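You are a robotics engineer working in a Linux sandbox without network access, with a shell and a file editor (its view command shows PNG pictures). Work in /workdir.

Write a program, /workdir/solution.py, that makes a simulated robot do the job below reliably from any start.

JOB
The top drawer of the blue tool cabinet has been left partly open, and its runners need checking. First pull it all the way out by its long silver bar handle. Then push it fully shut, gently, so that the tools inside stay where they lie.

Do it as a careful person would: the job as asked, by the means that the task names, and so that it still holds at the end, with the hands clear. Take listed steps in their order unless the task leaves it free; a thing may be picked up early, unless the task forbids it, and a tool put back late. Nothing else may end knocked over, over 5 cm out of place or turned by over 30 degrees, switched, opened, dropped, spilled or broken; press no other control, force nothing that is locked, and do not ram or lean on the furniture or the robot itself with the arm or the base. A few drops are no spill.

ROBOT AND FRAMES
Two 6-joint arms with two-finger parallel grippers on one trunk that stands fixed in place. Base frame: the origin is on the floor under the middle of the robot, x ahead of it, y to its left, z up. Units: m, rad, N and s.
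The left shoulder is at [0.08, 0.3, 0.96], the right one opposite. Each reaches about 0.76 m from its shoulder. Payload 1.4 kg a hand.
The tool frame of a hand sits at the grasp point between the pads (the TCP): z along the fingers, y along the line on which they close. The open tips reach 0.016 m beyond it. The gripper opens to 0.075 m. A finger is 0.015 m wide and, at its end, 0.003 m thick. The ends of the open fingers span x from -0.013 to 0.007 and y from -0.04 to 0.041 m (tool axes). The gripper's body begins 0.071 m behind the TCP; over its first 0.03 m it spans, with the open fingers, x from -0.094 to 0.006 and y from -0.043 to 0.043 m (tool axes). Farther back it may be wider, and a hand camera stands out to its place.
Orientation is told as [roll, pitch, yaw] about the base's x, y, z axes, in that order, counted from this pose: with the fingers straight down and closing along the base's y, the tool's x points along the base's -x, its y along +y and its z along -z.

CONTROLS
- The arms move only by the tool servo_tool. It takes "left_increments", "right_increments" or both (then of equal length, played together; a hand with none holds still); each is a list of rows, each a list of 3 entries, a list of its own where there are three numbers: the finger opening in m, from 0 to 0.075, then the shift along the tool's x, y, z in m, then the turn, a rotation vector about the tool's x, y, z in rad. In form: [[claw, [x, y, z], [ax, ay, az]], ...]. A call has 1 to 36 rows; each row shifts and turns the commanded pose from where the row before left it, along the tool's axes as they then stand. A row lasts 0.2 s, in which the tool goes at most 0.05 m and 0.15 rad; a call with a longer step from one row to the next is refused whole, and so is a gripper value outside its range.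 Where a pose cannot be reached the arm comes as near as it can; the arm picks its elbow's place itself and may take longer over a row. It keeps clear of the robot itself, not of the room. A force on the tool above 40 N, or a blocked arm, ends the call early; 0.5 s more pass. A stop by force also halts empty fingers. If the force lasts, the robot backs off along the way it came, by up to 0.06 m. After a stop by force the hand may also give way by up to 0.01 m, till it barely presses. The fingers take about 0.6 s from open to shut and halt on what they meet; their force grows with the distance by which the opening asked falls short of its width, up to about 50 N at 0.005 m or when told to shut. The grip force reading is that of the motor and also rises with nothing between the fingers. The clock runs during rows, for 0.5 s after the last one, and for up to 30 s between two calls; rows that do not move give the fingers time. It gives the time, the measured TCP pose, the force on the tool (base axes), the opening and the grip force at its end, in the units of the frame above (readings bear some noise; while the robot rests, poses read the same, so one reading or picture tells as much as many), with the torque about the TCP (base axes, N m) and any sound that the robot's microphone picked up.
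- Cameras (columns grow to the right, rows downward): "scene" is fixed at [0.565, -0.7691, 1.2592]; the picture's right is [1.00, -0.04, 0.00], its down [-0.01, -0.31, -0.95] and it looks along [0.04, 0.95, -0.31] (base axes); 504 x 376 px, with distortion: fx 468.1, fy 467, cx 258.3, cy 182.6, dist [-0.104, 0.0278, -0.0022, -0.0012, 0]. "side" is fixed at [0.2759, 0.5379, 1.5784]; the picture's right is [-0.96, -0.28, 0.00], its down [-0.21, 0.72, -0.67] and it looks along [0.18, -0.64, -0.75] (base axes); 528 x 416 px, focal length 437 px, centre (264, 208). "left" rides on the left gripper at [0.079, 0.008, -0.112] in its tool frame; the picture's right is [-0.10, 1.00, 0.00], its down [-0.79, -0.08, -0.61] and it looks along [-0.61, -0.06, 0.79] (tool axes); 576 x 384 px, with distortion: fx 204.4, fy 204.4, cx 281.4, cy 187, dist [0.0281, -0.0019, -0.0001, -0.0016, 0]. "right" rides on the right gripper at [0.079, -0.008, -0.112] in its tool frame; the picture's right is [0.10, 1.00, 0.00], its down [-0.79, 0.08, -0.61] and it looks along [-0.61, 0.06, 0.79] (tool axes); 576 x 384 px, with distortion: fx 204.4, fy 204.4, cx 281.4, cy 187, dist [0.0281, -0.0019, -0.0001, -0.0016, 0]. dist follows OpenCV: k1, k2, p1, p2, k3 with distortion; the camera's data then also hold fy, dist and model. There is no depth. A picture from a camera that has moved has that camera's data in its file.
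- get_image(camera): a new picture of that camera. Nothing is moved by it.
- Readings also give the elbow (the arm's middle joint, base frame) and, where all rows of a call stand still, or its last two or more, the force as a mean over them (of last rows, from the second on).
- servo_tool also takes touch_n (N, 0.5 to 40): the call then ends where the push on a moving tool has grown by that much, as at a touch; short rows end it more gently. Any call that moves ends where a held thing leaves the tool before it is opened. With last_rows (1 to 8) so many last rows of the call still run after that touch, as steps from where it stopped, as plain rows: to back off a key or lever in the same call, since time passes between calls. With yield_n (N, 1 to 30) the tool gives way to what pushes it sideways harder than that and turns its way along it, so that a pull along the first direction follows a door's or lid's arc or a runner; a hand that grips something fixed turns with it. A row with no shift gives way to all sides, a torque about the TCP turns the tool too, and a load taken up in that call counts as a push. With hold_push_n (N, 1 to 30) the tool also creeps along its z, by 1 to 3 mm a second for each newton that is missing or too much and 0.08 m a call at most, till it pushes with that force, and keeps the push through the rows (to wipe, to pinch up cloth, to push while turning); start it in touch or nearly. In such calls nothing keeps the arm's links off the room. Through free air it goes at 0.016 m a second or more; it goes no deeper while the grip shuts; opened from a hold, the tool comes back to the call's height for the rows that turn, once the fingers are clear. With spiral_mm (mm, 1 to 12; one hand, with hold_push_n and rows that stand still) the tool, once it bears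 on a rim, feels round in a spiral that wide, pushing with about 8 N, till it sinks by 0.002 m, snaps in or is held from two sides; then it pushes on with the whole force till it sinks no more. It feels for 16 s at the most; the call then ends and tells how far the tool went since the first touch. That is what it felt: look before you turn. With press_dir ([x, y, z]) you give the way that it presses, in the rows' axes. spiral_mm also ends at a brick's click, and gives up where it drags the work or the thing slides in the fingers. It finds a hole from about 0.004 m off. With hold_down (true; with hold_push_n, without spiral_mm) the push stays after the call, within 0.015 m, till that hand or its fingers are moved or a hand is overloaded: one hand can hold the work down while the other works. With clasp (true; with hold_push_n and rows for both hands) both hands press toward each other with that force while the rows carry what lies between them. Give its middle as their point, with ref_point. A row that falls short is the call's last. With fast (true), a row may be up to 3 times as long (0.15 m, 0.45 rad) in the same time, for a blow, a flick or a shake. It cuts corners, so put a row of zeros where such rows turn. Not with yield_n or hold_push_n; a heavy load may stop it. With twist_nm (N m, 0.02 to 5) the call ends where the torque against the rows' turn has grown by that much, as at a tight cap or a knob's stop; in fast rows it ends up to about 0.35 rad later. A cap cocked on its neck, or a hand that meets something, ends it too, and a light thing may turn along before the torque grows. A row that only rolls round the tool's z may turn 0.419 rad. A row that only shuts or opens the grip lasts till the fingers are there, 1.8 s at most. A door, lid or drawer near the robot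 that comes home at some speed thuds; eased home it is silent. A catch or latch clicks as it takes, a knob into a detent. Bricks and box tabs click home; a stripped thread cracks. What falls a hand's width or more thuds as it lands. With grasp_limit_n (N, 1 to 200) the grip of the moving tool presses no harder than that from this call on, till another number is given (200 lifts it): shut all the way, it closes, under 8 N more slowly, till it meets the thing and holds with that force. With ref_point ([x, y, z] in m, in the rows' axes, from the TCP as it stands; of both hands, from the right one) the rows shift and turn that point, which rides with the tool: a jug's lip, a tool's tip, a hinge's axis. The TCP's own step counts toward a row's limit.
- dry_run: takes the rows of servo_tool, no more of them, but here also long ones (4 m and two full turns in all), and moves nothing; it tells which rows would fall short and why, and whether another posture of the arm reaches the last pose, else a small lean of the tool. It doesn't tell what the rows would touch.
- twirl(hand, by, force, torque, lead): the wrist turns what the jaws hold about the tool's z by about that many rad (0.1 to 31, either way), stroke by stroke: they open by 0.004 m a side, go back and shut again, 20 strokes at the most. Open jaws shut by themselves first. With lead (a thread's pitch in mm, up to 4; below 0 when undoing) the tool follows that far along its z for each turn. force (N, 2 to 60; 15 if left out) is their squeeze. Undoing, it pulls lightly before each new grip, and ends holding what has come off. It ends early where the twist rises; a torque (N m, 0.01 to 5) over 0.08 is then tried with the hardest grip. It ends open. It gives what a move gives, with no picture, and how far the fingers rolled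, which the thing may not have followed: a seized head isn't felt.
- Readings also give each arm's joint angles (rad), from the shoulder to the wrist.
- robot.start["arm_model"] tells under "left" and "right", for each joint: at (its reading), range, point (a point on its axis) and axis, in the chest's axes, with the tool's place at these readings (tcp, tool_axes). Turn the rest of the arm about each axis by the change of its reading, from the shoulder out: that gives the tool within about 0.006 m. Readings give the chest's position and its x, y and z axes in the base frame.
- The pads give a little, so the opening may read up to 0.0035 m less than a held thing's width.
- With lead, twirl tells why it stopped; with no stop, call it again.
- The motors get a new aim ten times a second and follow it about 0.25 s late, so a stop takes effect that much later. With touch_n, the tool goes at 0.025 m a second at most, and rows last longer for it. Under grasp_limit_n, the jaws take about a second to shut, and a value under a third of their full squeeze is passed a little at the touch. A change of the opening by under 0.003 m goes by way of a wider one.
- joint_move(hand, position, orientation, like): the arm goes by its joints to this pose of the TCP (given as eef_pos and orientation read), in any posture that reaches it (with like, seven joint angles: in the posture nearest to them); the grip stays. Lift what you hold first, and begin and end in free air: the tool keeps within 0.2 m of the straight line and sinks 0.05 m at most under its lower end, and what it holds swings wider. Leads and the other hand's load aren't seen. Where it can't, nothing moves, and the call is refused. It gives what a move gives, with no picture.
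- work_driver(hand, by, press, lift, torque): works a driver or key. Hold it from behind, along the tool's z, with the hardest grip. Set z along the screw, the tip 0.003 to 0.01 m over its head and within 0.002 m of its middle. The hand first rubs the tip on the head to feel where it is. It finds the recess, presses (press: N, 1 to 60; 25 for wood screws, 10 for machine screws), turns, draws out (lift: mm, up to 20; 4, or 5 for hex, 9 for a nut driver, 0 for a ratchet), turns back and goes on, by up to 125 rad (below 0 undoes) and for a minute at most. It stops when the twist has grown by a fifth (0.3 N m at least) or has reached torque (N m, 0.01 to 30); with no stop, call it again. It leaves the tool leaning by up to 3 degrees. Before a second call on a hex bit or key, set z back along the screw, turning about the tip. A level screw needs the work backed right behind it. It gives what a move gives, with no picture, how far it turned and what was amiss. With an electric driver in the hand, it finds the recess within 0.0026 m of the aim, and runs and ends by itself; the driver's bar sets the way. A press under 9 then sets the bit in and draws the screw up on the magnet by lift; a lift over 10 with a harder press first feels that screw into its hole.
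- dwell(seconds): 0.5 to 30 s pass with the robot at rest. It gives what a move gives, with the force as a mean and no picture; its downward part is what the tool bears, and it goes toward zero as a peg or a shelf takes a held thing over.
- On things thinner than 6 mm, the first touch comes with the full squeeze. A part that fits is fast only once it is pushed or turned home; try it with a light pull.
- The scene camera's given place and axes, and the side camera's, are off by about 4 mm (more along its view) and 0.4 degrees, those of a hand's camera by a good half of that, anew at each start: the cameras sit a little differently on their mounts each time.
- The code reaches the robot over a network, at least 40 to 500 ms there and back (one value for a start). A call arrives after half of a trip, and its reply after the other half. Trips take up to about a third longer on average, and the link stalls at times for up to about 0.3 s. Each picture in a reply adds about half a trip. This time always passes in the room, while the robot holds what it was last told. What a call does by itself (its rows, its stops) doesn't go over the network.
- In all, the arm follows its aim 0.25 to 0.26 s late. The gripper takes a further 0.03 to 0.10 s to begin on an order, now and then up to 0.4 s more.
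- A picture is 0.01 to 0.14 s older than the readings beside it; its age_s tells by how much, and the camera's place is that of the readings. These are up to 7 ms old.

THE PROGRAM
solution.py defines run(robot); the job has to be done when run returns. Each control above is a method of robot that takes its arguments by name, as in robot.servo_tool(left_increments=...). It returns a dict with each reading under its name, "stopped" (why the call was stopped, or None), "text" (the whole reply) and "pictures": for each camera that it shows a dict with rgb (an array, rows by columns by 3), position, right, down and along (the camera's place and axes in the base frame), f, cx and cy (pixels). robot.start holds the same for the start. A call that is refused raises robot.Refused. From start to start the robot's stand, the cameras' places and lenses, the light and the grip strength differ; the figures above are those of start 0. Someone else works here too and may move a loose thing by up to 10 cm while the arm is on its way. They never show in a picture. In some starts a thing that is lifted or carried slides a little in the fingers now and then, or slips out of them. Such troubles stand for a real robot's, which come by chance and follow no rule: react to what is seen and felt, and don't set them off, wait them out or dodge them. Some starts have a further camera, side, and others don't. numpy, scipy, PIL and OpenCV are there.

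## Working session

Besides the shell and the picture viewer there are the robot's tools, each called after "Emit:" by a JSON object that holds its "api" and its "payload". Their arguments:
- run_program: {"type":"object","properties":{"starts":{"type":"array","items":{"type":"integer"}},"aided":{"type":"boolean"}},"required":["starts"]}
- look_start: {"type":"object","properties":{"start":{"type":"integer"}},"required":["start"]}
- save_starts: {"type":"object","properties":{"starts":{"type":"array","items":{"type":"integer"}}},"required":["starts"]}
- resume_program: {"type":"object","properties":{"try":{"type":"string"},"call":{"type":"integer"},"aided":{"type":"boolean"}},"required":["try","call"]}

Start 0 reads:
t: 0.0
left_eef_pos: [0.3993, 0.2991, 0.8847]
left_orientation: [-0.007, -0.009, -0.004]
left_contact_force: [-0.2, 0.1, 1.3]
left_torque: [0.01, -0.01, 0.05]
left_grip_width: 0.0749
left_finger_force: 0.0
left_joint angles: [0.0, 0.468, 0.0, 1.627, 1.04, 1.564, -0.003]
left_elbow: [0.1997, 0.2985, 1.197]
right_eef_pos: [0.3964, -0.3, 0.8848]
right_orientation: [0.005, 0.002, 0.003]
right_contact_force: [0.4, 0.0, -0.6]
right_torque: [0.0, 0.0, 0.04]
right_grip_width: 0.075
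right_finger_force: 0.0
right_joint angles: [-0.002, 0.468, 0.0, 1.628, 1.049, 1.566, -0.005]
right_elbow: [0.1979, -0.302, 1.1948]
chest position: [-0.0001, 0.0001, 0.96]
chest axes: [[1.0, 0.0, 0.0], [0.0, 1.0, 0.0], [0.0, 0.0, 1.0]]
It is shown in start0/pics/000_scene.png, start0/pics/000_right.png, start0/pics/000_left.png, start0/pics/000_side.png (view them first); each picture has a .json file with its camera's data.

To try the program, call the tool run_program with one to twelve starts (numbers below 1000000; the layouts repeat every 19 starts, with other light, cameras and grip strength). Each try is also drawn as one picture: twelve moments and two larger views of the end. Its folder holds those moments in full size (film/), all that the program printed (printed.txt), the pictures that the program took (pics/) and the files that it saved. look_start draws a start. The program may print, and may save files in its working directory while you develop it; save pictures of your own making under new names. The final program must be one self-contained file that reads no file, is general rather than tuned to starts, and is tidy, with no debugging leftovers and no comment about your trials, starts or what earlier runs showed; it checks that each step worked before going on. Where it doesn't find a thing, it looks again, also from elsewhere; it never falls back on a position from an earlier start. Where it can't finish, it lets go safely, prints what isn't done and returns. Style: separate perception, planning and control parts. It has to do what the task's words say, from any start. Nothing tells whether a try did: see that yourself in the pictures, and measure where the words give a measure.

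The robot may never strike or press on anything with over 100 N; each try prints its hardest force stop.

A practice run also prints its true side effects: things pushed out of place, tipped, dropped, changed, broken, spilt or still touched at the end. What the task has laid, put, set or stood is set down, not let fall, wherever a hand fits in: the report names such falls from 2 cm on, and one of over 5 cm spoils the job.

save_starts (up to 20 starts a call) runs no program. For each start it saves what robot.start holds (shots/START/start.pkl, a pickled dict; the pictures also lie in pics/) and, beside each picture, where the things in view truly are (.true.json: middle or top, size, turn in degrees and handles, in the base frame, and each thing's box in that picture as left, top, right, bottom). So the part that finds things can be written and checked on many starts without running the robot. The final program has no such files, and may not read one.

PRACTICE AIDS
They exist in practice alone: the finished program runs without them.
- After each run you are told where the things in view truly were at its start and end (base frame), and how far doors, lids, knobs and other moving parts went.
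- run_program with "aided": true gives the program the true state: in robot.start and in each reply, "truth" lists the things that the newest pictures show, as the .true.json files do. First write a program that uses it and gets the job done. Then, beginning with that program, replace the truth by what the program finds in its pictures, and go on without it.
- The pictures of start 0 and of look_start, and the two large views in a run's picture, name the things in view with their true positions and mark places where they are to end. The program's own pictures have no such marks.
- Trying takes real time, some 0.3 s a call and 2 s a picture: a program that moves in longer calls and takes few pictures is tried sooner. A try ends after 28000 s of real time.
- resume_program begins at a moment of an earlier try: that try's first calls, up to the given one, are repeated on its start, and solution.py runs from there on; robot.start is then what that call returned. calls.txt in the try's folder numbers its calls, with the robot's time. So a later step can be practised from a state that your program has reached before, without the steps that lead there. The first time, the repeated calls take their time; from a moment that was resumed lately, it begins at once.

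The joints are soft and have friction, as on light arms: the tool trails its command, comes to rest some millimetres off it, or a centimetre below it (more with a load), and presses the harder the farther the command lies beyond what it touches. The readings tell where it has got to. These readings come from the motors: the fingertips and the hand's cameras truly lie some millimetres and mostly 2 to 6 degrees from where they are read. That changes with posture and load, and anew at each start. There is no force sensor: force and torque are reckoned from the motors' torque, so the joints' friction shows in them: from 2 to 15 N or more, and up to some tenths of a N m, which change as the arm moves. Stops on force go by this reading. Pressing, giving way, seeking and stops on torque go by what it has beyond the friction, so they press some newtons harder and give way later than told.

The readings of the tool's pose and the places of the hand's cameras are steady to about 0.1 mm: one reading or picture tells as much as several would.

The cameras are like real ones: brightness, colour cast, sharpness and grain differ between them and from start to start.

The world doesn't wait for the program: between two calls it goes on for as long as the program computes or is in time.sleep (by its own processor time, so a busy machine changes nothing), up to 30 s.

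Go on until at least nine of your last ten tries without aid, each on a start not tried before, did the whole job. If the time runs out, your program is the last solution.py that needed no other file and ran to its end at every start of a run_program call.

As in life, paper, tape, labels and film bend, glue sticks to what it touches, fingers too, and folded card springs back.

```bash
cd /workdir; ls -laR . | head -50; cat start0/pics/*.json; nproc; python3 -V
```

```text
.:
total 16
drwxr-xr-x  4 agent agent 4096 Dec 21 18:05 .
drwxr-xr-x 22 root  root  4096 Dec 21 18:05 ..
drwxr-xr-x  2 agent agent 4096 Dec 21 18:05 pics
drwxr-xr-x  3 agent agent 4096 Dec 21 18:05 start0

./pics:
total 8
drwxr-xr-x 2 agent agent 4096 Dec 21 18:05 .
drwxr-xr-x 4 agent agent 4096 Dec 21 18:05 ..

./start0:
total 12
drwxr-xr-x 3 agent agent 4096 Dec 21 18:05 .
drwxr-xr-x 4 agent agent 4096 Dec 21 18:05 ..
drwxr-xr-x 2 agent agent 4096 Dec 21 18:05 pics

./start0/pics:
total 1060
drwxr-xr-x 2 agent agent   4096 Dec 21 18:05 .
drwxr-xr-x 3 agent agent   4096 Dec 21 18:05 ..
-rw-r--r-- 1 agent agent    279 Jan  1  1970 000_left.json
-rw-r--r-- 1 agent agent 253784 Jan  1  1970 000_left.png
-rw-r--r-- 1 agent agent    276 Jan  1  1970 000_right.json
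-rw-r--r-- 1 agent agent 260566 Jan  1  1970 000_right.png
-rw-r--r-- 1 agent agent    277 Jan  1  1970 000_scene.json
-rw-r--r-- 1 agent agent 228223 Jan  1  1970 000_scene.png
-rw-r--r-- 1 agent agent    197 Jan  1  1970 000_side.json
-rw-r--r-- 1 agent agent 311569 Jan  1  1970 000_side.png
{"position": [0.3193, 0.3083, 0.9957], "right": [0.1013, 0.9948, -0.0075], "down": [0.7825, -0.075, 0.6181], "along": [0.6144, -0.0685, -0.7861], "f": 204.4, "cx": 281.4, "cy": 187.0, "fy": 204.4, "dist": [0.0281, -0.0019, -0.0001, -0.0016, 0], "model": "radial", "age_s": 0.032}{"position": [0.3184, -0.3084, 0.9975], "right": [-0.1009, 0.9949, 0.004], "down": [0.789, 0.0776, 0.6095], "along": [0.606, 0.0647, -0.7929], "f": 204.4, "cx": 281.4, "cy": 187.0, "fy": 204.4, "dist": [0.0281, -0.0019, -0.0001, -0.0016, 0], "model": "radial", "age_s": 0.034}{"position": [0.565, -0.7691, 1.2592], "right": [0.9993, -0.0376, 0.0], "down": [-0.0115, -0.3064, -0.9518], "along": [0.0358, 0.9512, -0.3066], "f": 468.1, "cx": 258.3, "cy": 182.6, "fy": 467.0, "dist": [-0.104, 0.0278, -0.0022, -0.0012, 0], "model": "radial", "age_s": 0.041}{"position": [0.2759, 0.5379, 1.5784], "right": [-0.9606, -0.2781, 0.0], "down": [-0.2076, 0.7172, -0.6652], "along": [0.185, -0.639, -0.7466], "f": 436.8, "cx": 264.0, "cy": 208.0, "age_s": 0.029}2
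Python 3.13.15
```

View /workdir/start0/pics/000_scene.png

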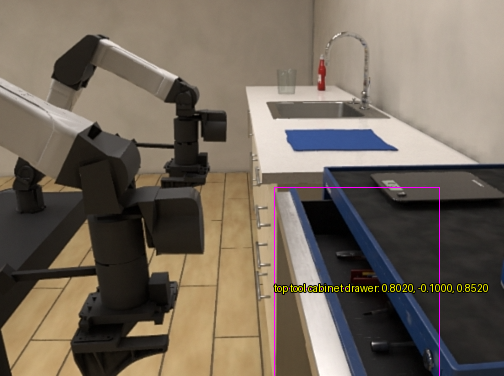

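View /workdir/start0/pics/000_right.png

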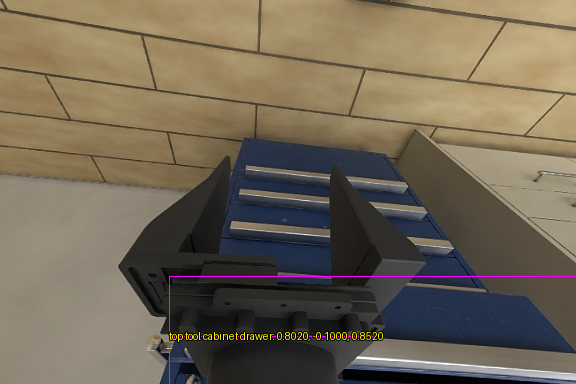

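View /workdir/start0/pics/000_left.png

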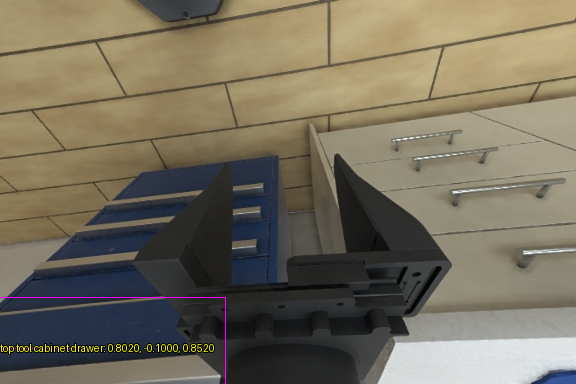

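View /workdir/start0/pics/000_side.png

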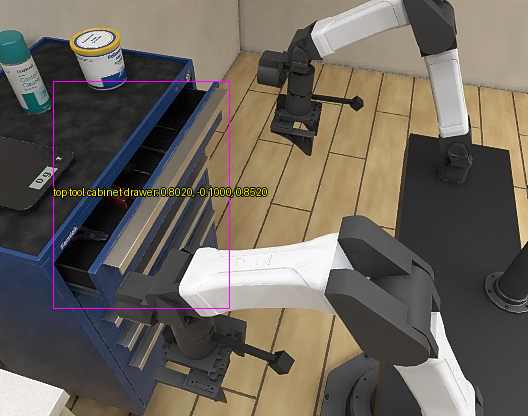

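Emit:
{"api": "save_starts", "payload": {"starts": [0,1,2,3,4,5,6,7,8,9,10,11,12,13,14,15,16,17,18]}}

```text
shots/0: start.pkl, pics/000_scene.true.json, pics/000_right.true.json, pics/000_left.true.json, pics/000_side.true.json
shots/1: start.pkl, pics/000_scene.true.json, pics/000_right.true.json, pics/000_left.true.json, pics/000_side.true.json
shots/2: start.pkl, pics/000_scene.true.json, pics/000_right.true.json, pics/000_left.true.json, pics/000_side.true.json
shots/3: start.pkl, pics/000_scene.true.json, pics/000_right.true.json, pics/000_left.true.json, pics/000_side.true.json
shots/4: start.pkl, pics/000_scene.true.json, pics/000_right.true.json, pics/000_left.true.json, pics/000_side.true.json
shots/5: start.pkl, pics/000_scene.true.json, pics/000_right.true.json, pics/000_left.true.json, pics/000_side.true.json
shots/6: start.pkl, pics/000_scene.true.json, pics/000_right.true.json, pics/000_left.true.json, pics/000_side.true.json
shots/7: start.pkl, pics/000_scene.true.json, pics/000_right.true.json, pics/000_left.true.json, pics/000_side.true.json
shots/8: start.pkl, pics/000_scene.true.json, pics/000_right.true.json, pics/000_left.true.json, pics/000_side.true.json
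shots/9: start.pkl, pics/000_scene.true.json, pics/000_right.true.json, pics/000_left.true.json, pics/000_side.true.json
shots/10: start.pkl, pics/000_scene.true.json, pics/000_right.true.json, pics/000_left.true.json, pics/000_side.true.json
shots/11: start.pkl, pics/000_scene.true.json, pics/000_right.true.json, pics/000_left.true.json, pics/000_side.true.json
shots/12: start.pkl, pics/000_scene.true.json, pics/000_right.true.json, pics/000_left.true.json, pics/000_side.true.json
shots/13: start.pkl, pics/000_scene.true.json, pics/000_right.true.json, pics/000_left.true.json, pics/000_side.true.json
shots/14: start.pkl, pics/000_scene.true.json, pics/000_right.true.json, pics/000_left.true.json, pics/000_side.true.json
shots/15: start.pkl, pics/000_scene.true.json, pics/000_right.true.json, pics/000_left.true.json, pics/000_side.true.json
shots/16: start.pkl, pics/000_scene.true.json, pics/000_right.true.json, pics/000_left.true.json
shots/17: start.pkl, pics/000_scene.true.json, pics/000_right.true.json, pics/000_left.true.json, pics/000_side.true.json
shots/18: start.pkl, pics/000_scene.true.json, pics/000_right.true.json, pics/000_left.true.json, pics/000_side.true.json
```

```bash
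cd /workdir; ls shots/0 shots/0/pics; cat shots/0/pics/*.true.json; python3 -c "
import pickle
s=pickle.load(open('shots/0/start.pkl','rb'))
for k,v in s.items():
    if k=='pictures':
        for c,p in v.items(): print(c,{a:(b if a!='rgb' else b.shape) for a,b in p.items()})
    else: print(k,repr(v))
"
```

```text
shots/0:
pics
start.pkl

shots/0/pics:
000_left.json
000_left.png
000_left.true.json
000_right.json
000_right.png
000_right.true.json
000_scene.json
000_scene.png
000_scene.true.json
000_side.json
000_side.png
000_side.true.json
{"time_s": 0.0, "things": [{"name": "top tool cabinet drawer", "centre": [0.802, -0.1, 0.852], "handles": [[0.646, -0.1, 0.912]], "moves": "slides", "axis": [-1.0, 0.0, 0.0], "now": 0.08, "shut_open": [0.0, 0.375], "box": [-31, 297, 225, 395]}]}{"time_s": 0.0, "things": [{"name": "top tool cabinet drawer", "centre": [0.802, -0.1, 0.852], "handles": [[0.646, -0.1, 0.912]], "moves": "slides", "axis": [-1.0, 0.0, 0.0], "now": 0.08, "shut_open": [0.0, 0.375], "box": [169, 276, 590, 391]}]}{"time_s": 0.0, "things": [{"name": "top tool cabinet drawer", "centre": [0.802, -0.1, 0.852], "handles": [[0.646, -0.1, 0.912]], "moves": "slides", "axis": [-1.0, 0.0, 0.0], "now": 0.08, "shut_open": [0.0, 0.375], "box": [274, 187, 439, 384]}]}{"time_s": 0.0, "things": [{"name": "top tool cabinet drawer", "centre": [0.802, -0.1, 0.852], "handles": [[0.646, -0.1, 0.912]], "moves": "slides", "axis": [-1.0, 0.0, 0.0], "now": 0.08, "shut_open": [0.0, 0.375], "box": [53, 81, 229, 308]}]}stopped None
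text 't: 0.0\nleft_eef_pos: [0.3993, 0.2991, 0.8847]\nleft_orientation: [-0.007, -0.009, -0.004]\nleft_contact_force: [-0.2, 0.1, 1.3]\nleft_torque: [0.01, -0.01, 0.05]\nleft_grip_width: 0.0749\nleft_finger_force: 0.0\nleft_joint angles: [0.0, 0.468, 0.0, 1.627, 1.04, 1.564, -0.003]\nleft_elbow: [0.1997, 0.2985, 1.197]\nright_eef_pos: [0.3964, -0.3, 0.8848]\nright_orientation: [0.005, 0.002, 0.003]\nright_contact_force: [0.4, 0.0, -0.6]\nright_torque: [0.0, 0.0, 0.04]\nright_grip_width: 0.075\nright_finger_force: 0.0\nright_joint angles: [-0.002, 0.468, 0.0, 1.628, 1.049, 1.566, -0.005]\nright_elbow: [0.1979, -0.302, 1.1948]\nchest position: [-0.0001, 0.0001, 0.96]\nchest axes: [[1.0, 0.0, 0.0], [0.0, 1.0, 0.0], [0.0, 0.0, 1.0]]'
t 0.0
left_eef_pos [0.3993, 0.2991, 0.8847]
left_orientation [-0.007, -0.009, -0.004]
left_contact_force [-0.2, 0.1, 1.3]
left_torque [0.01, -0.01, 0.05]
left_grip_width 0.0749
left_finger_force 0.0
left_joint angles [0.0, 0.468, 0.0, 1.627, 1.04, 1.564, -0.003]
left_elbow [0.1997, 0.2985, 1.197]
right_eef_pos [0.3964, -0.3, 0.8848]
right_orientation [0.005, 0.002, 0.003]
right_contact_force [0.4, 0.0, -0.6]
right_torque [0.0, 0.0, 0.04]
right_grip_width 0.075
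right_finger_force 0.0
right_joint angles [-0.002, 0.468, 0.0, 1.628, 1.049, 1.566, -0.005]
right_elbow [0.1979, -0.302, 1.1948]
chest position [-0.0001, 0.0001, 0.96]
chest axes [[1.0, 0.0, 0.0], [0.0, 1.0, 0.0], [0.0, 0.0, 1.0]]
scene {'position': array([ 0.565 , -0.7691,  1.2592]), 'right': array([ 0.9993, -0.0376,  0.    ]), 'down': array([-0.0115, -0.3064, -0.9518]), 'along': array([ 0.0358,  0.9512, -0.3066]), 'f': 468.1, 'cx': 258.3, 'cy': 182.6, 'fy': 467.0, 'dist': array([-0.104 ,  0.0278, -0.0022, -0.0012,  0.    ]), 'model': 'radial', 'age_s': 0.041, 'rgb': (376, 504, 3)}
right {'position': array([ 0.3184, -0.3084,  0.9975]), 'right': array([-0.1009,  0.9949,  0.004 ]), 'down': array([0.789 , 0.0776, 0.6095]), 'along': array([ 0.606 ,  0.0647, -0.7929]), 'f': 204.4, 'cx': 281.4, 'cy': 187.0, 'fy': 204.4, 'dist': array([ 0.0281, -0.0019, -0.0001, -0.0016,  0.    ]), 'model': 'radial', 'age_s': 0.034, 'rgb': (384, 576, 3)}
left {'position': array([0.3193, 0.3083, 0.9957]), 'right': array([ 0.1013,  0.9948, -0.0075]), 'down': array([ 0.7825, -0.075 ,  0.6181]), 'along': array([ 0.6144, -0.0685, -0.7861]), 'f': 204.4, 'cx': 281.4, 'cy': 187.0, 'fy': 204.4, 'dist': array([ 0.0281, -0.0019, -0.0001, -0.0016,  0.    ]), 'model': 'radial', 'age_s': 0.032, 'rgb': (384, 576, 3)}
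side {'position': array([0.2759, 0.5379, 1.5784]), 'right': array([-0.9606, -0.2781,  0.    ]), 'down': array([-0.2076,  0.7172, -0.6652]), 'along': array([ 0.185 , -0.639 , -0.7466]), 'f': 436.8, 'cx': 264.0, 'cy': 208.0, 'age_s': 0.029, 'rgb': (416, 528, 3)}
arm_model {'left': {'at': [0.00035, 0.46722, 0.0, 1.62612, 1.04004, 1.56434, -0.00384], 'range': [[-2.58309, 3.01942], [-1.53589, 2.05949], [0.0, 0.0], [0.03491, 3.05433], [-1.53589, 1.53589], [0.03491, 3.10669], [-2.05949, 2.05949]], 'point': [[0.06, 0.3, -0.0409], [0.08, 0.3, 0.0], [0.08, 0.3, 0.0], [0.1989, 0.2999, 0.2357], [0.4412, 0.2998, 0.1655], [0.4813, 0.2998, 0.0918], [0.4421, 0.2996, 0.0562]], 'axis': [[0.0, 0.0, -1.0], [0.0004, 1.0, 0.0], [0.0, 0.0, 0.0], [0.0004, 1.0, 0.0], [0.0004, 1.0, 0.0], [1.0, -0.0004, 0.0083], [-0.0083, 0.0065, 0.9999]], 'slides': [False, False, False, False, False, False, False], 'tcp': [0.3992, 0.299, -0.0752], 'tool_axes': [[-1.0, 0.0043, -0.0083], [0.0043, 1.0, -0.0065], [0.0083, -0.0065, -0.9999]]}, 'right': {'at': [-0.00192, 0.46705, 0.0, 1.62874, 1.04842, 1.56539, -0.00489], 'range': [[-2.58309, 3.01942], [-1.53589, 2.05949], [0.0, 0.0], [0.03491, 3.05433], [-1.53589, 1.53589], [0.03491, 3.10669], [-2.05949, 2.05949]], 'point': [[0.06, -0.3, -0.0409], [0.08, -0.3, 0.0], [0.08, -0.3, 0.0], [0.1989, -0.3002, 0.2357], [0.4409, -0.3007, 0.1649], [0.4803, -0.3008, 0.0908], [0.4407, -0.3005, 0.0556]], 'axis': [[0.0, 0.0, 1.0], [0.0019, 1.0, 0.0], [0.0, 0.0, 0.0], [0.0019, 1.0, 0.0], [0.0019, 1.0, 0.0], [-1.0, 0.0019, 0.0025], [-0.0025, 0.0055, -1.0]], 'slides': [False, False, False, False, False, False, False], 'tcp': [0.3963, -0.2999, -0.0753], 'tool_axes': [[-1.0, -0.0031, 0.0025], [-0.0031, 1.0, 0.0055], [-0.0025, 0.0055, -1.0]]}}
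```

```bash
cd /workdir; python3 -c "
import pickle,json,numpy as np,cv2
ims={c:[] for c in ['scene','side','left','right']}
for i in range(19):
    s=pickle.load(open(f'shots/{i}/start.pkl','rb'))
    t=json.load(open(f'shots/{i}/pics/000_scene.true.json'))['things']
    print(i,[{k:v for k,v in x.items() if k not in('box','moves','name')} for x in t])
    print('   ',s['left_eef_pos'],s['right_eef_pos'],s['chest position'],s['pictures']['scene']['position'],s['pictures']['scene']['along'],s['pictures']['scene']['f'],s['pictures']['scene']['rgb'].shape,s['pictures']['left']['f'],s['pictures']['left']['rgb'].shape, s['pictures'].get('side',{}).get('position'))
    for c in ims:
        im=s['pictures'][c]['rgb'] if c in s['pictures'] else np.zeros((100,100,3),np.uint8)
        im=cv2.resize(im,(400,300),interpolation=cv2.INTER_AREA)[:,:,::-1].copy()
        cv2.putText(im,str(i),(5,25),0,0.8,(0,0,255),2)
        ims[c].append(im)
for c,l in ims.items():
    l.append(np.zeros_like(l[0]))
    cv2.imwrite(f'pics/all_{c}.png',np.vstack([np.hstack(l[r*5:r*5+5]) for r in range(4)]))
"
```

```text
0 [{'centre': [0.802, -0.1, 0.852], 'handles': [[0.646, -0.1, 0.912]], 'axis': [-1.0, 0.0, 0.0], 'now': 0.08, 'shut_open': [0.0, 0.375]}]
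    [0.3993, 0.2991, 0.8847] [0.3964, -0.3, 0.8848] [-0.0001, 0.0001, 0.96] [ 0.565  -0.7691  1.2592] [ 0.0358  0.9512 -0.3066] 468.1 (376, 504, 3) 204.4 (384, 576, 3) [0.2759 0.5379 1.5784]
1 [{'centre': [0.852, -0.05, 0.852], 'handles': [[0.696, -0.05, 0.912]], 'axis': [-1.0, 0.0, 0.0], 'now': 0.08, 'shut_open': [0.0, 0.375]}]
    [0.3964, 0.3004, 0.8857] [0.3985, -0.2987, 0.8845] [-0.0, -0.0, 0.96] [ 0.4379 -0.7941  1.179 ] [ 0.1299  0.9753 -0.1785] 468.1 (376, 504, 3) 204.4 (384, 576, 3) [ 0.1365 -0.5715  1.9546]
2 [{'centre': [0.802, -0.05, 0.852], 'handles': [[0.646, -0.05, 0.912]], 'axis': [-1.0, 0.0, 0.0], 'now': 0.08, 'shut_open': [0.0, 0.375]}]
    [0.3987, 0.2977, 0.8855] [0.398, -0.2999, 0.8841] [-0.0001, -0.0, 0.96] [ 0.573  -0.7838  1.1641] [-0.0805  0.9808 -0.1778] 468.1 (376, 504, 3) 204.4 (384, 576, 3) [0.2169 0.4345 1.6292]
3 [{'centre': [0.802, -0.1, 0.852], 'handles': [[0.646, -0.1, 0.912]], 'axis': [-1.0, 0.0, 0.0], 'now': 0.08, 'shut_open': [0.0, 0.375]}]
    [0.3981, 0.2991, 0.8853] [0.3989, -0.3016, 0.8846] [0.0, -0.0001, 0.9602] [ 0.5271 -0.7902  1.1833] [-0.0254  0.9775 -0.2092] 459.9 (376, 504, 3) 204.4 (384, 576, 3) [0.2121 0.5674 1.5132]
4 [{'centre': [0.852, -0.05, 0.852], 'handles': [[0.696, -0.05, 0.912]], 'axis': [-1.0, 0.0, 0.0], 'now': 0.08, 'shut_open': [0.0, 0.375]}]
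    [0.3964, 0.301, 0.8853] [0.3967, -0.2977, 0.8846] [0.0, 0.0001, 0.9599] [ 0.4076 -0.7791  1.2179] [ 0.1627  0.9611 -0.2232] 468.1 (376, 504, 3) 204.4 (384, 576, 3) [-0.0438 -0.6499  1.7875]
5 [{'centre': [0.802, -0.05, 0.852], 'handles': [[0.646, -0.05, 0.912]], 'axis': [-1.0, 0.0, 0.0], 'now': 0.08, 'shut_open': [0.0, 0.375]}]
    [0.3951, 0.3031, 0.8897] [0.3979, -0.3008, 0.8846] [0.0001, -0.0001, 0.9599] [-0.0022  1.3453  1.6108] [ 0.3388 -0.8494 -0.4046] 468.1 (376, 504, 3) 204.4 (384, 576, 3) [ 0.2661 -0.5616  1.5439]
6 [{'centre': [0.802, -0.1, 0.852], 'handles': [[0.646, -0.1, 0.912]], 'axis': [-1.0, 0.0, 0.0], 'now': 0.08, 'shut_open': [0.0, 0.375]}]
    [0.3966, 0.2964, 0.8848] [0.3959, -0.3012, 0.8843] [-0.0001, -0.0, 0.9599] [ 0.4872 -0.7833  1.2217] [ 0.0192  0.9665 -0.2559] 461.4 (376, 504, 3) 204.4 (384, 576, 3) [0.0902 0.7251 1.8182]
7 [{'centre': [0.852, -0.05, 0.852], 'handles': [[0.696, -0.05, 0.912]], 'axis': [-1.0, 0.0, 0.0], 'now': 0.08, 'shut_open': [0.0, 0.375]}]
    [0.3992, 0.3012, 0.8854] [0.3981, -0.2992, 0.8844] [-0.0, 0.0002, 0.9599] [ 0.4586 -1.1229  1.3314] [ 0.1584  0.9534 -0.2566] 468.1 (376, 504, 3) 204.4 (384, 576, 3) [ 0.112  -0.6766  1.8688]
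8 [{'centre': [0.802, -0.05, 0.852], 'handles': [[0.646, -0.05, 0.912]], 'axis': [-1.0, 0.0, 0.0], 'now': 0.08, 'shut_open': [0.0, 0.375]}]
    [0.3969, 0.2979, 0.885] [0.3962, -0.2997, 0.8842] [0.0001, -0.0001, 0.9599] [ 0.4709 -0.778   1.2065] [ 0.0341  0.9742 -0.2232] 468.1 (376, 504, 3) 204.4 (384, 576, 3) [0.1741 0.5351 1.5158]
9 [{'centre': [0.802, -0.1, 0.852], 'handles': [[0.646, -0.1, 0.912]], 'axis': [-1.0, 0.0, 0.0], 'now': 0.08, 'shut_open': [0.0, 0.375]}]
    [0.3962, 0.301, 0.885] [0.3987, -0.2997, 0.8844] [0.0001, 0.0001, 0.9599] [0.3227 0.0532 1.8094] [ 0.1964 -0.1908 -0.9618] 468.1 (376, 504, 3) 204.4 (384, 576, 3) [0.2344 0.8104 1.805 ]
10 [{'centre': [0.852, -0.05, 0.852], 'handles': [[0.696, -0.05, 0.912]], 'axis': [-1.0, 0.0, 0.0], 'now': 0.08, 'shut_open': [0.0, 0.375]}]
    [0.3977, 0.301, 0.8853] [0.3972, -0.3005, 0.8849] [-0.0002, 0.0001, 0.9601] [0.4157 0.7949 1.1677] [ 0.1396 -0.9795 -0.1452] 468.1 (376, 504, 3) 204.4 (384, 576, 3) [ 0.2373 -0.5626  1.5291]
11 [{'centre': [0.802, -0.05, 0.852], 'handles': [[0.646, -0.05, 0.912]], 'axis': [-1.0, 0.0, 0.0], 'now': 0.08, 'shut_open': [0.0, 0.375]}]
    [0.3985, 0.3033, 0.8858] [0.3981, -0.3006, 0.8845] [-0.0, 0.0, 0.9601] [ 0.5209 -0.7786  1.2103] [-0.0238  0.9723 -0.2324] 468.1 (376, 504, 3) 204.4 (384, 576, 3) [0.2405 0.8111 1.8022]
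12 [{'centre': [0.802, -0.1, 0.852], 'handles': [[0.646, -0.1, 0.912]], 'axis': [-1.0, 0.0, 0.0], 'now': 0.08, 'shut_open': [0.0, 0.375]}]
    [0.3993, 0.2997, 0.8852] [0.3971, -0.303, 0.8844] [-0.0001, -0.0001, 0.9601] [0.2194 1.46   1.4659] [ 0.2212 -0.9262 -0.3053] 468.1 (376, 504, 3) 204.4 (384, 576, 3) [0.2384 0.5844 1.5063]
13 [{'centre': [0.852, -0.05, 0.852], 'handles': [[0.696, -0.05, 0.912]], 'axis': [-1.0, 0.0, 0.0], 'now': 0.08, 'shut_open': [0.0, 0.375]}]
    [0.3993, 0.2985, 0.8857] [0.398, -0.2995, 0.8843] [-0.0001, 0.0001, 0.96] [ 0.3987 -0.7698  1.2502] [ 0.2891  0.9233 -0.2527] 468.1 (376, 504, 3) 204.4 (384, 576, 3) [-0.1738 -1.1619  1.7829]
14 [{'centre': [0.802, -0.05, 0.852], 'handles': [[0.646, -0.05, 0.912]], 'axis': [-1.0, 0.0, 0.0], 'now': 0.08, 'shut_open': [0.0, 0.375]}]
    [0.3969, 0.3002, 0.885] [0.3975, -0.2995, 0.8843] [0.0001, 0.0, 0.96] [0.5918 0.7864 1.1501] [ 4.000e-04 -9.904e-01 -1.384e-01] 468.1 (376, 504, 3) 204.4 (384, 576, 3) [0.1389 0.8048 1.7618]
15 [{'centre': [0.852, -0.05, 0.852], 'handles': [[0.696, -0.05, 0.912]], 'axis': [-1.0, 0.0, 0.0], 'now': 0.08, 'shut_open': [0.0, 0.375]}]
    [0.4012, 0.2988, 0.8916] [0.3975, -0.2996, 0.8843] [0.0001, 0.0001, 0.96] [ 0.3541 -0.0242  1.8187] [ 0.1879 -0.0984 -0.9772] 415.1 (376, 504, 3) 204.4 (384, 576, 3) [0.2651 0.5822 1.5203]
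16 [{'centre': [0.802, -0.05, 0.852], 'handles': [[0.646, -0.05, 0.912]], 'axis': [-1.0, 0.0, 0.0], 'now': 0.08, 'shut_open': [0.0, 0.375]}]
    [0.3978, 0.2971, 0.8856] [0.398, -0.2995, 0.8846] [-0.0001, -0.0001, 0.9599] [ 0.1604 -1.4107  1.5646] [ 0.2737  0.8823 -0.3829] 468.1 (376, 504, 3) 204.4 (384, 576, 3) None
17 [{'centre': [0.802, -0.05, 0.852], 'handles': [[0.646, -0.05, 0.912]], 'axis': [-1.0, 0.0, 0.0], 'now': 0.08, 'shut_open': [0.0, 0.375]}]
    [0.3975, 0.2979, 0.8859] [0.3935, -0.3003, 0.8846] [0.0002, -0.0, 0.9599] [ 0.1919 -1.0494  1.3831] [ 0.3641  0.8587 -0.3607] 468.1 (376, 504, 3) 204.4 (384, 576, 3) [0.384  0.6166 1.5198]
18 [{'centre': [0.802, -0.05, 0.852], 'handles': [[0.646, -0.05, 0.912]], 'axis': [-1.0, 0.0, 0.0], 'now': 0.08, 'shut_open': [0.0, 0.375]}]
    [0.3982, 0.2973, 0.8935] [0.4007, -0.3004, 0.8902] [-0.0001, 0.0001, 0.9598] [ 0.6269 -0.7791  1.15  ] [-0.0391  0.9867 -0.158 ] 468.1 (376, 504, 3) 204.4 (384, 576, 3) [0.0451 1.0936 2.0137]
```

View /workdir/pics/all_scene.png

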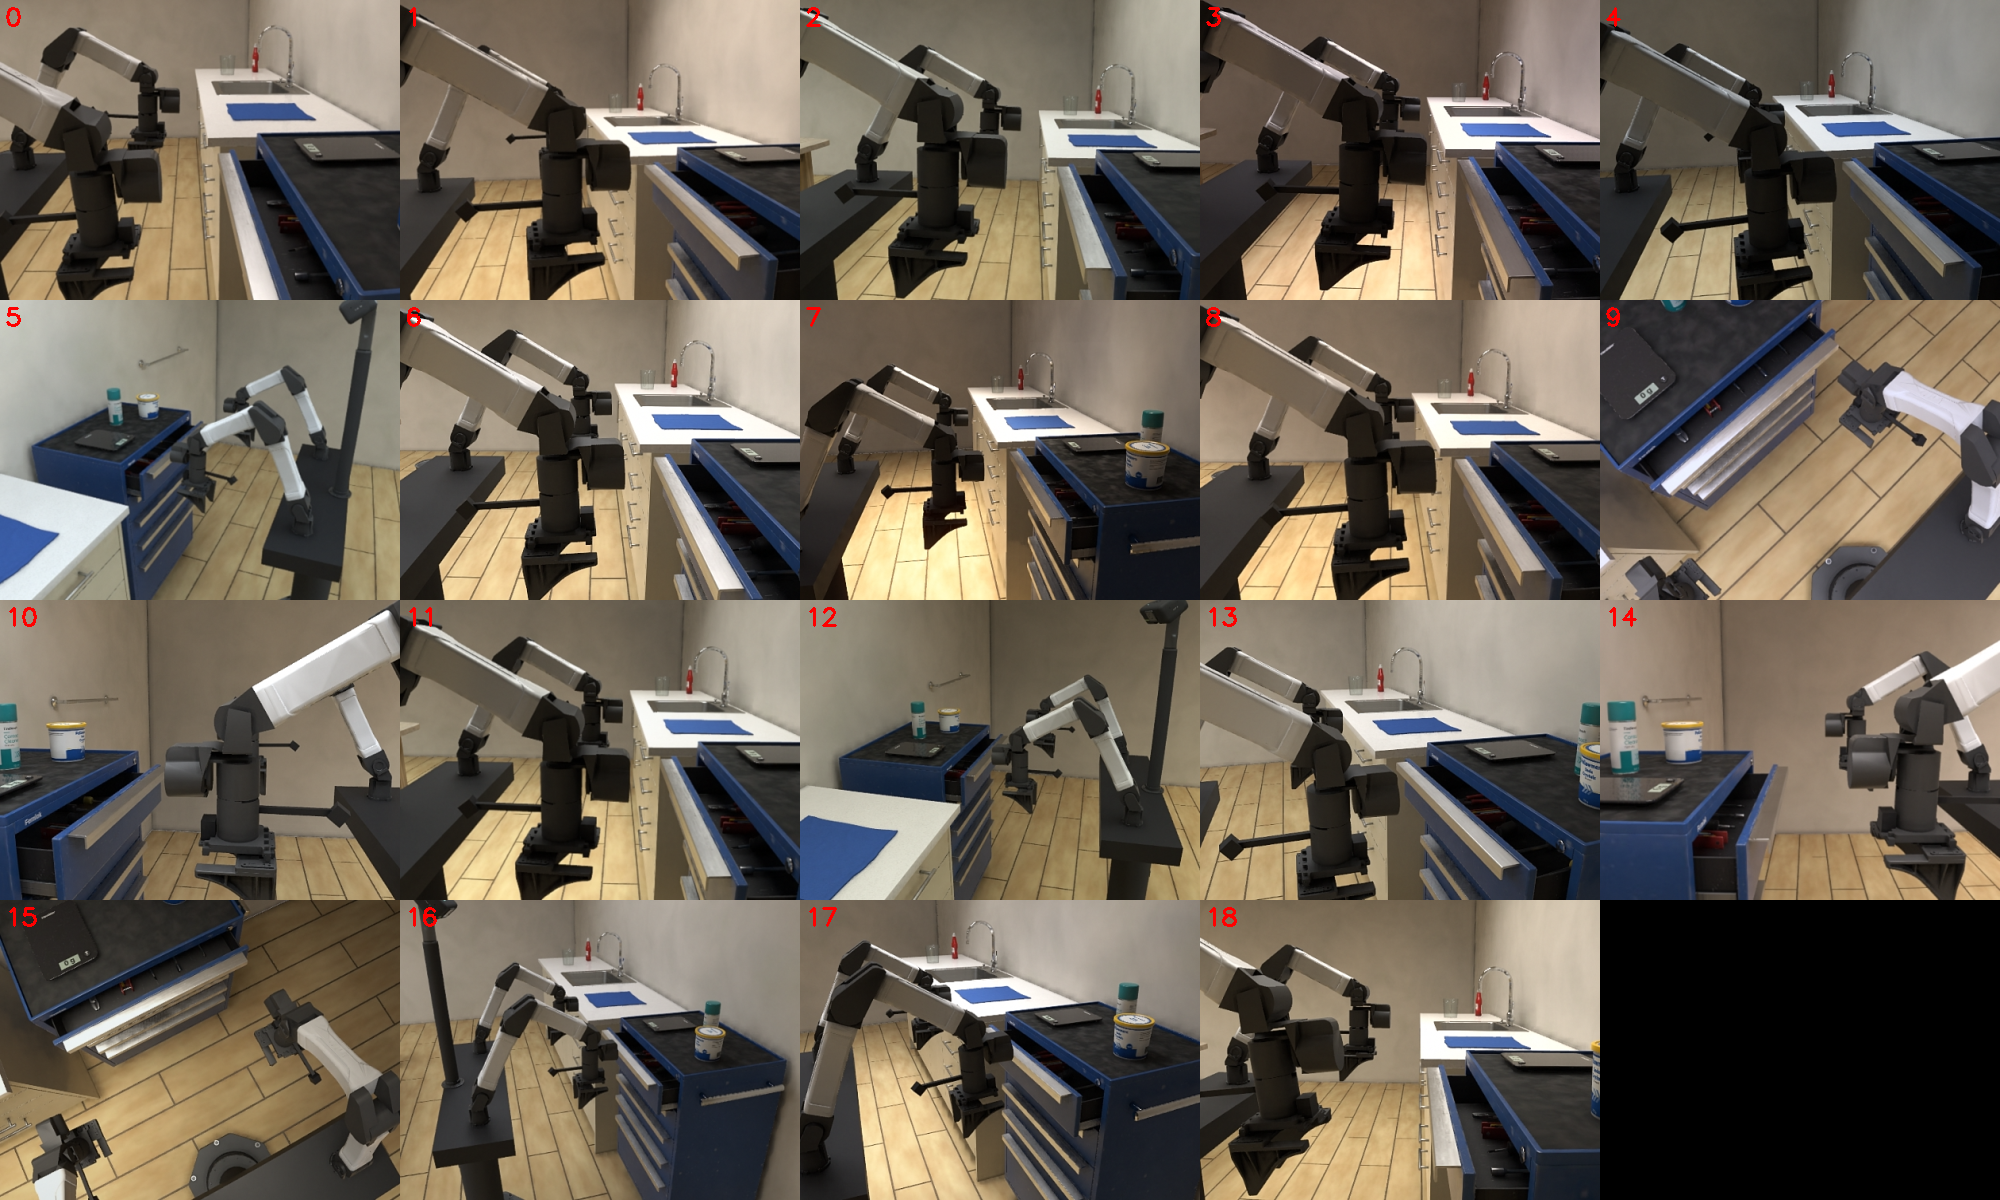

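View /workdir/pics/all_side.png

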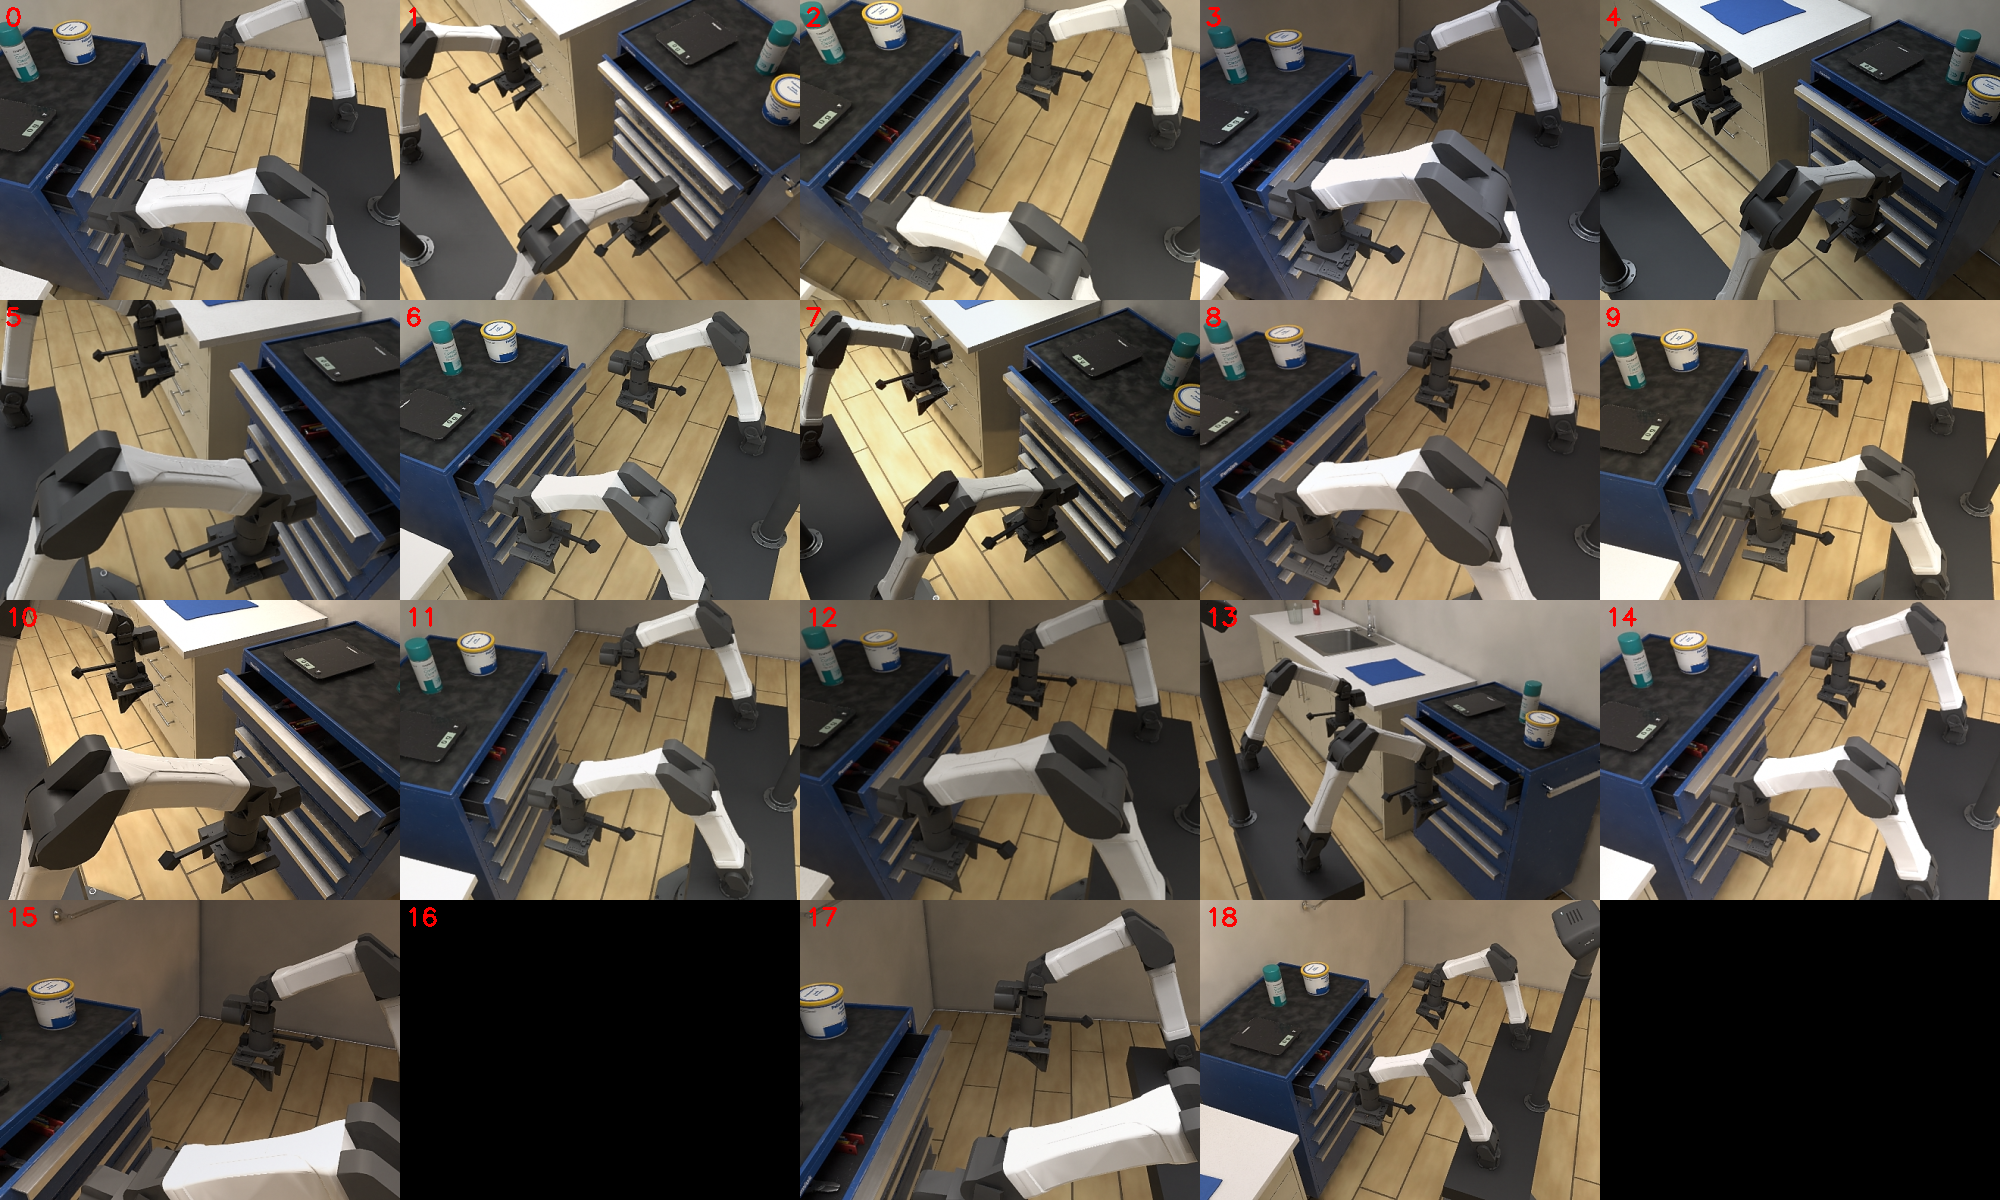

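View /workdir/pics/all_right.png

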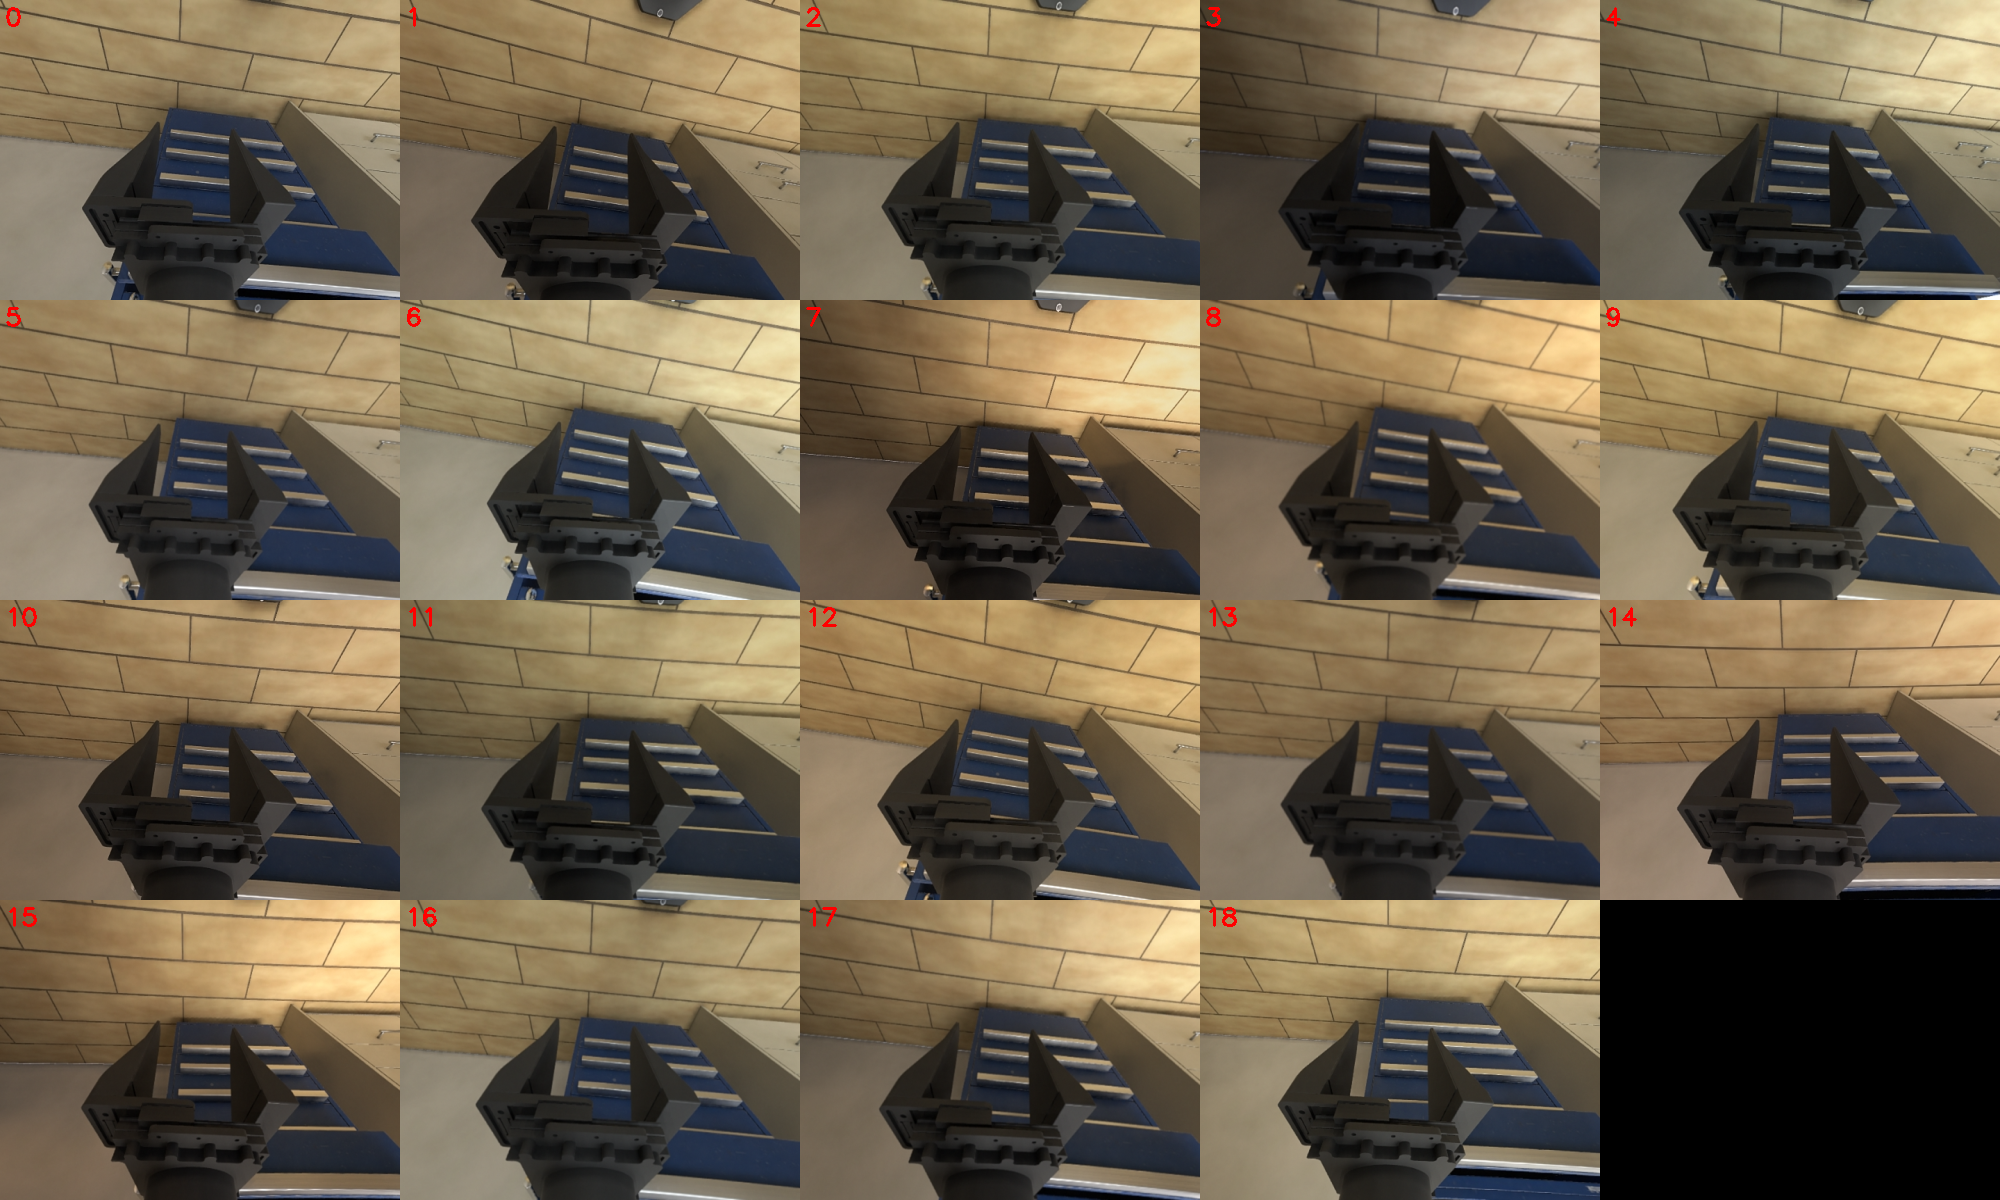

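```bash
cd /workdir; cat > util.py <<'E'
import pickle,json,numpy as np,cv2
def load(i): return pickle.load(open(f'/workdir/shots/{i}/start.pkl','rb'))
def truth(i): return json.load(open(f'/workdir/shots/{i}/pics/000_scene.true.json'))['things'][0]
def proj(p,P):
    P=np.atleast_2d(P).astype(float)
    R=np.array([p['right'],p['down'],p['along']])
    K=np.array([[p['f'],0,p['cx']],[0,p.get('fy',p['f']),p['cy']],[0,0,1]])
    q=(P-p['position'])@R.T
    return cv2.projectPoints(q,np.zeros(3),np.zeros(3),K,np.array(p.get('dist',np.zeros(5)),float))[0][:,0]
def ray(p,uv):
    R=np.array([p['right'],p['down'],p['along']])
    K=np.array([[p['f'],0,p['cx']],[0,p.get('fy',p['f']),p['cy']],[0,0,1]])
    n=cv2.undistortPoints(np.array(uv,float).reshape(-1,1,2),K,np.array(p.get('dist',np.zeros(5)),float))[:,0]
    return np.c_[n,np.ones(len(n))]@R
E
python3 -c "
from util import *
out=[]
for i,sg in [(2,-1),(3,-1),(18,-1),(14,1),(10,1),(1,-1)]:
    s=load(i);p=s['pictures']['scene'];h=np.array(truth(i)['handles'][0])
    c=proj(p,h+[0,sg*0.29,0])[0]
    M=np.array([[6,0,300-6*c[0]],[0,6,300-6*c[1]]])
    im=cv2.warpAffine(p['rgb'][:,:,::-1],M,(600,600),flags=cv2.INTER_CUBIC)
    im=(255*(im/255.)**0.7).astype(np.uint8)
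    for d in np.arange(0,0.32,0.01):
        q=proj(p,h+[0,sg*d,0])[0]*6+M[:,2]
        cv2.circle(im,tuple(int(x) for x in q),2,(0,0,255),-1)
    out.append(im)
cv2.imwrite('pics/z.png',np.vstack([np.hstack(out[:3]),np.hstack(out[3:])]))
"
```

```text
(no output)
```

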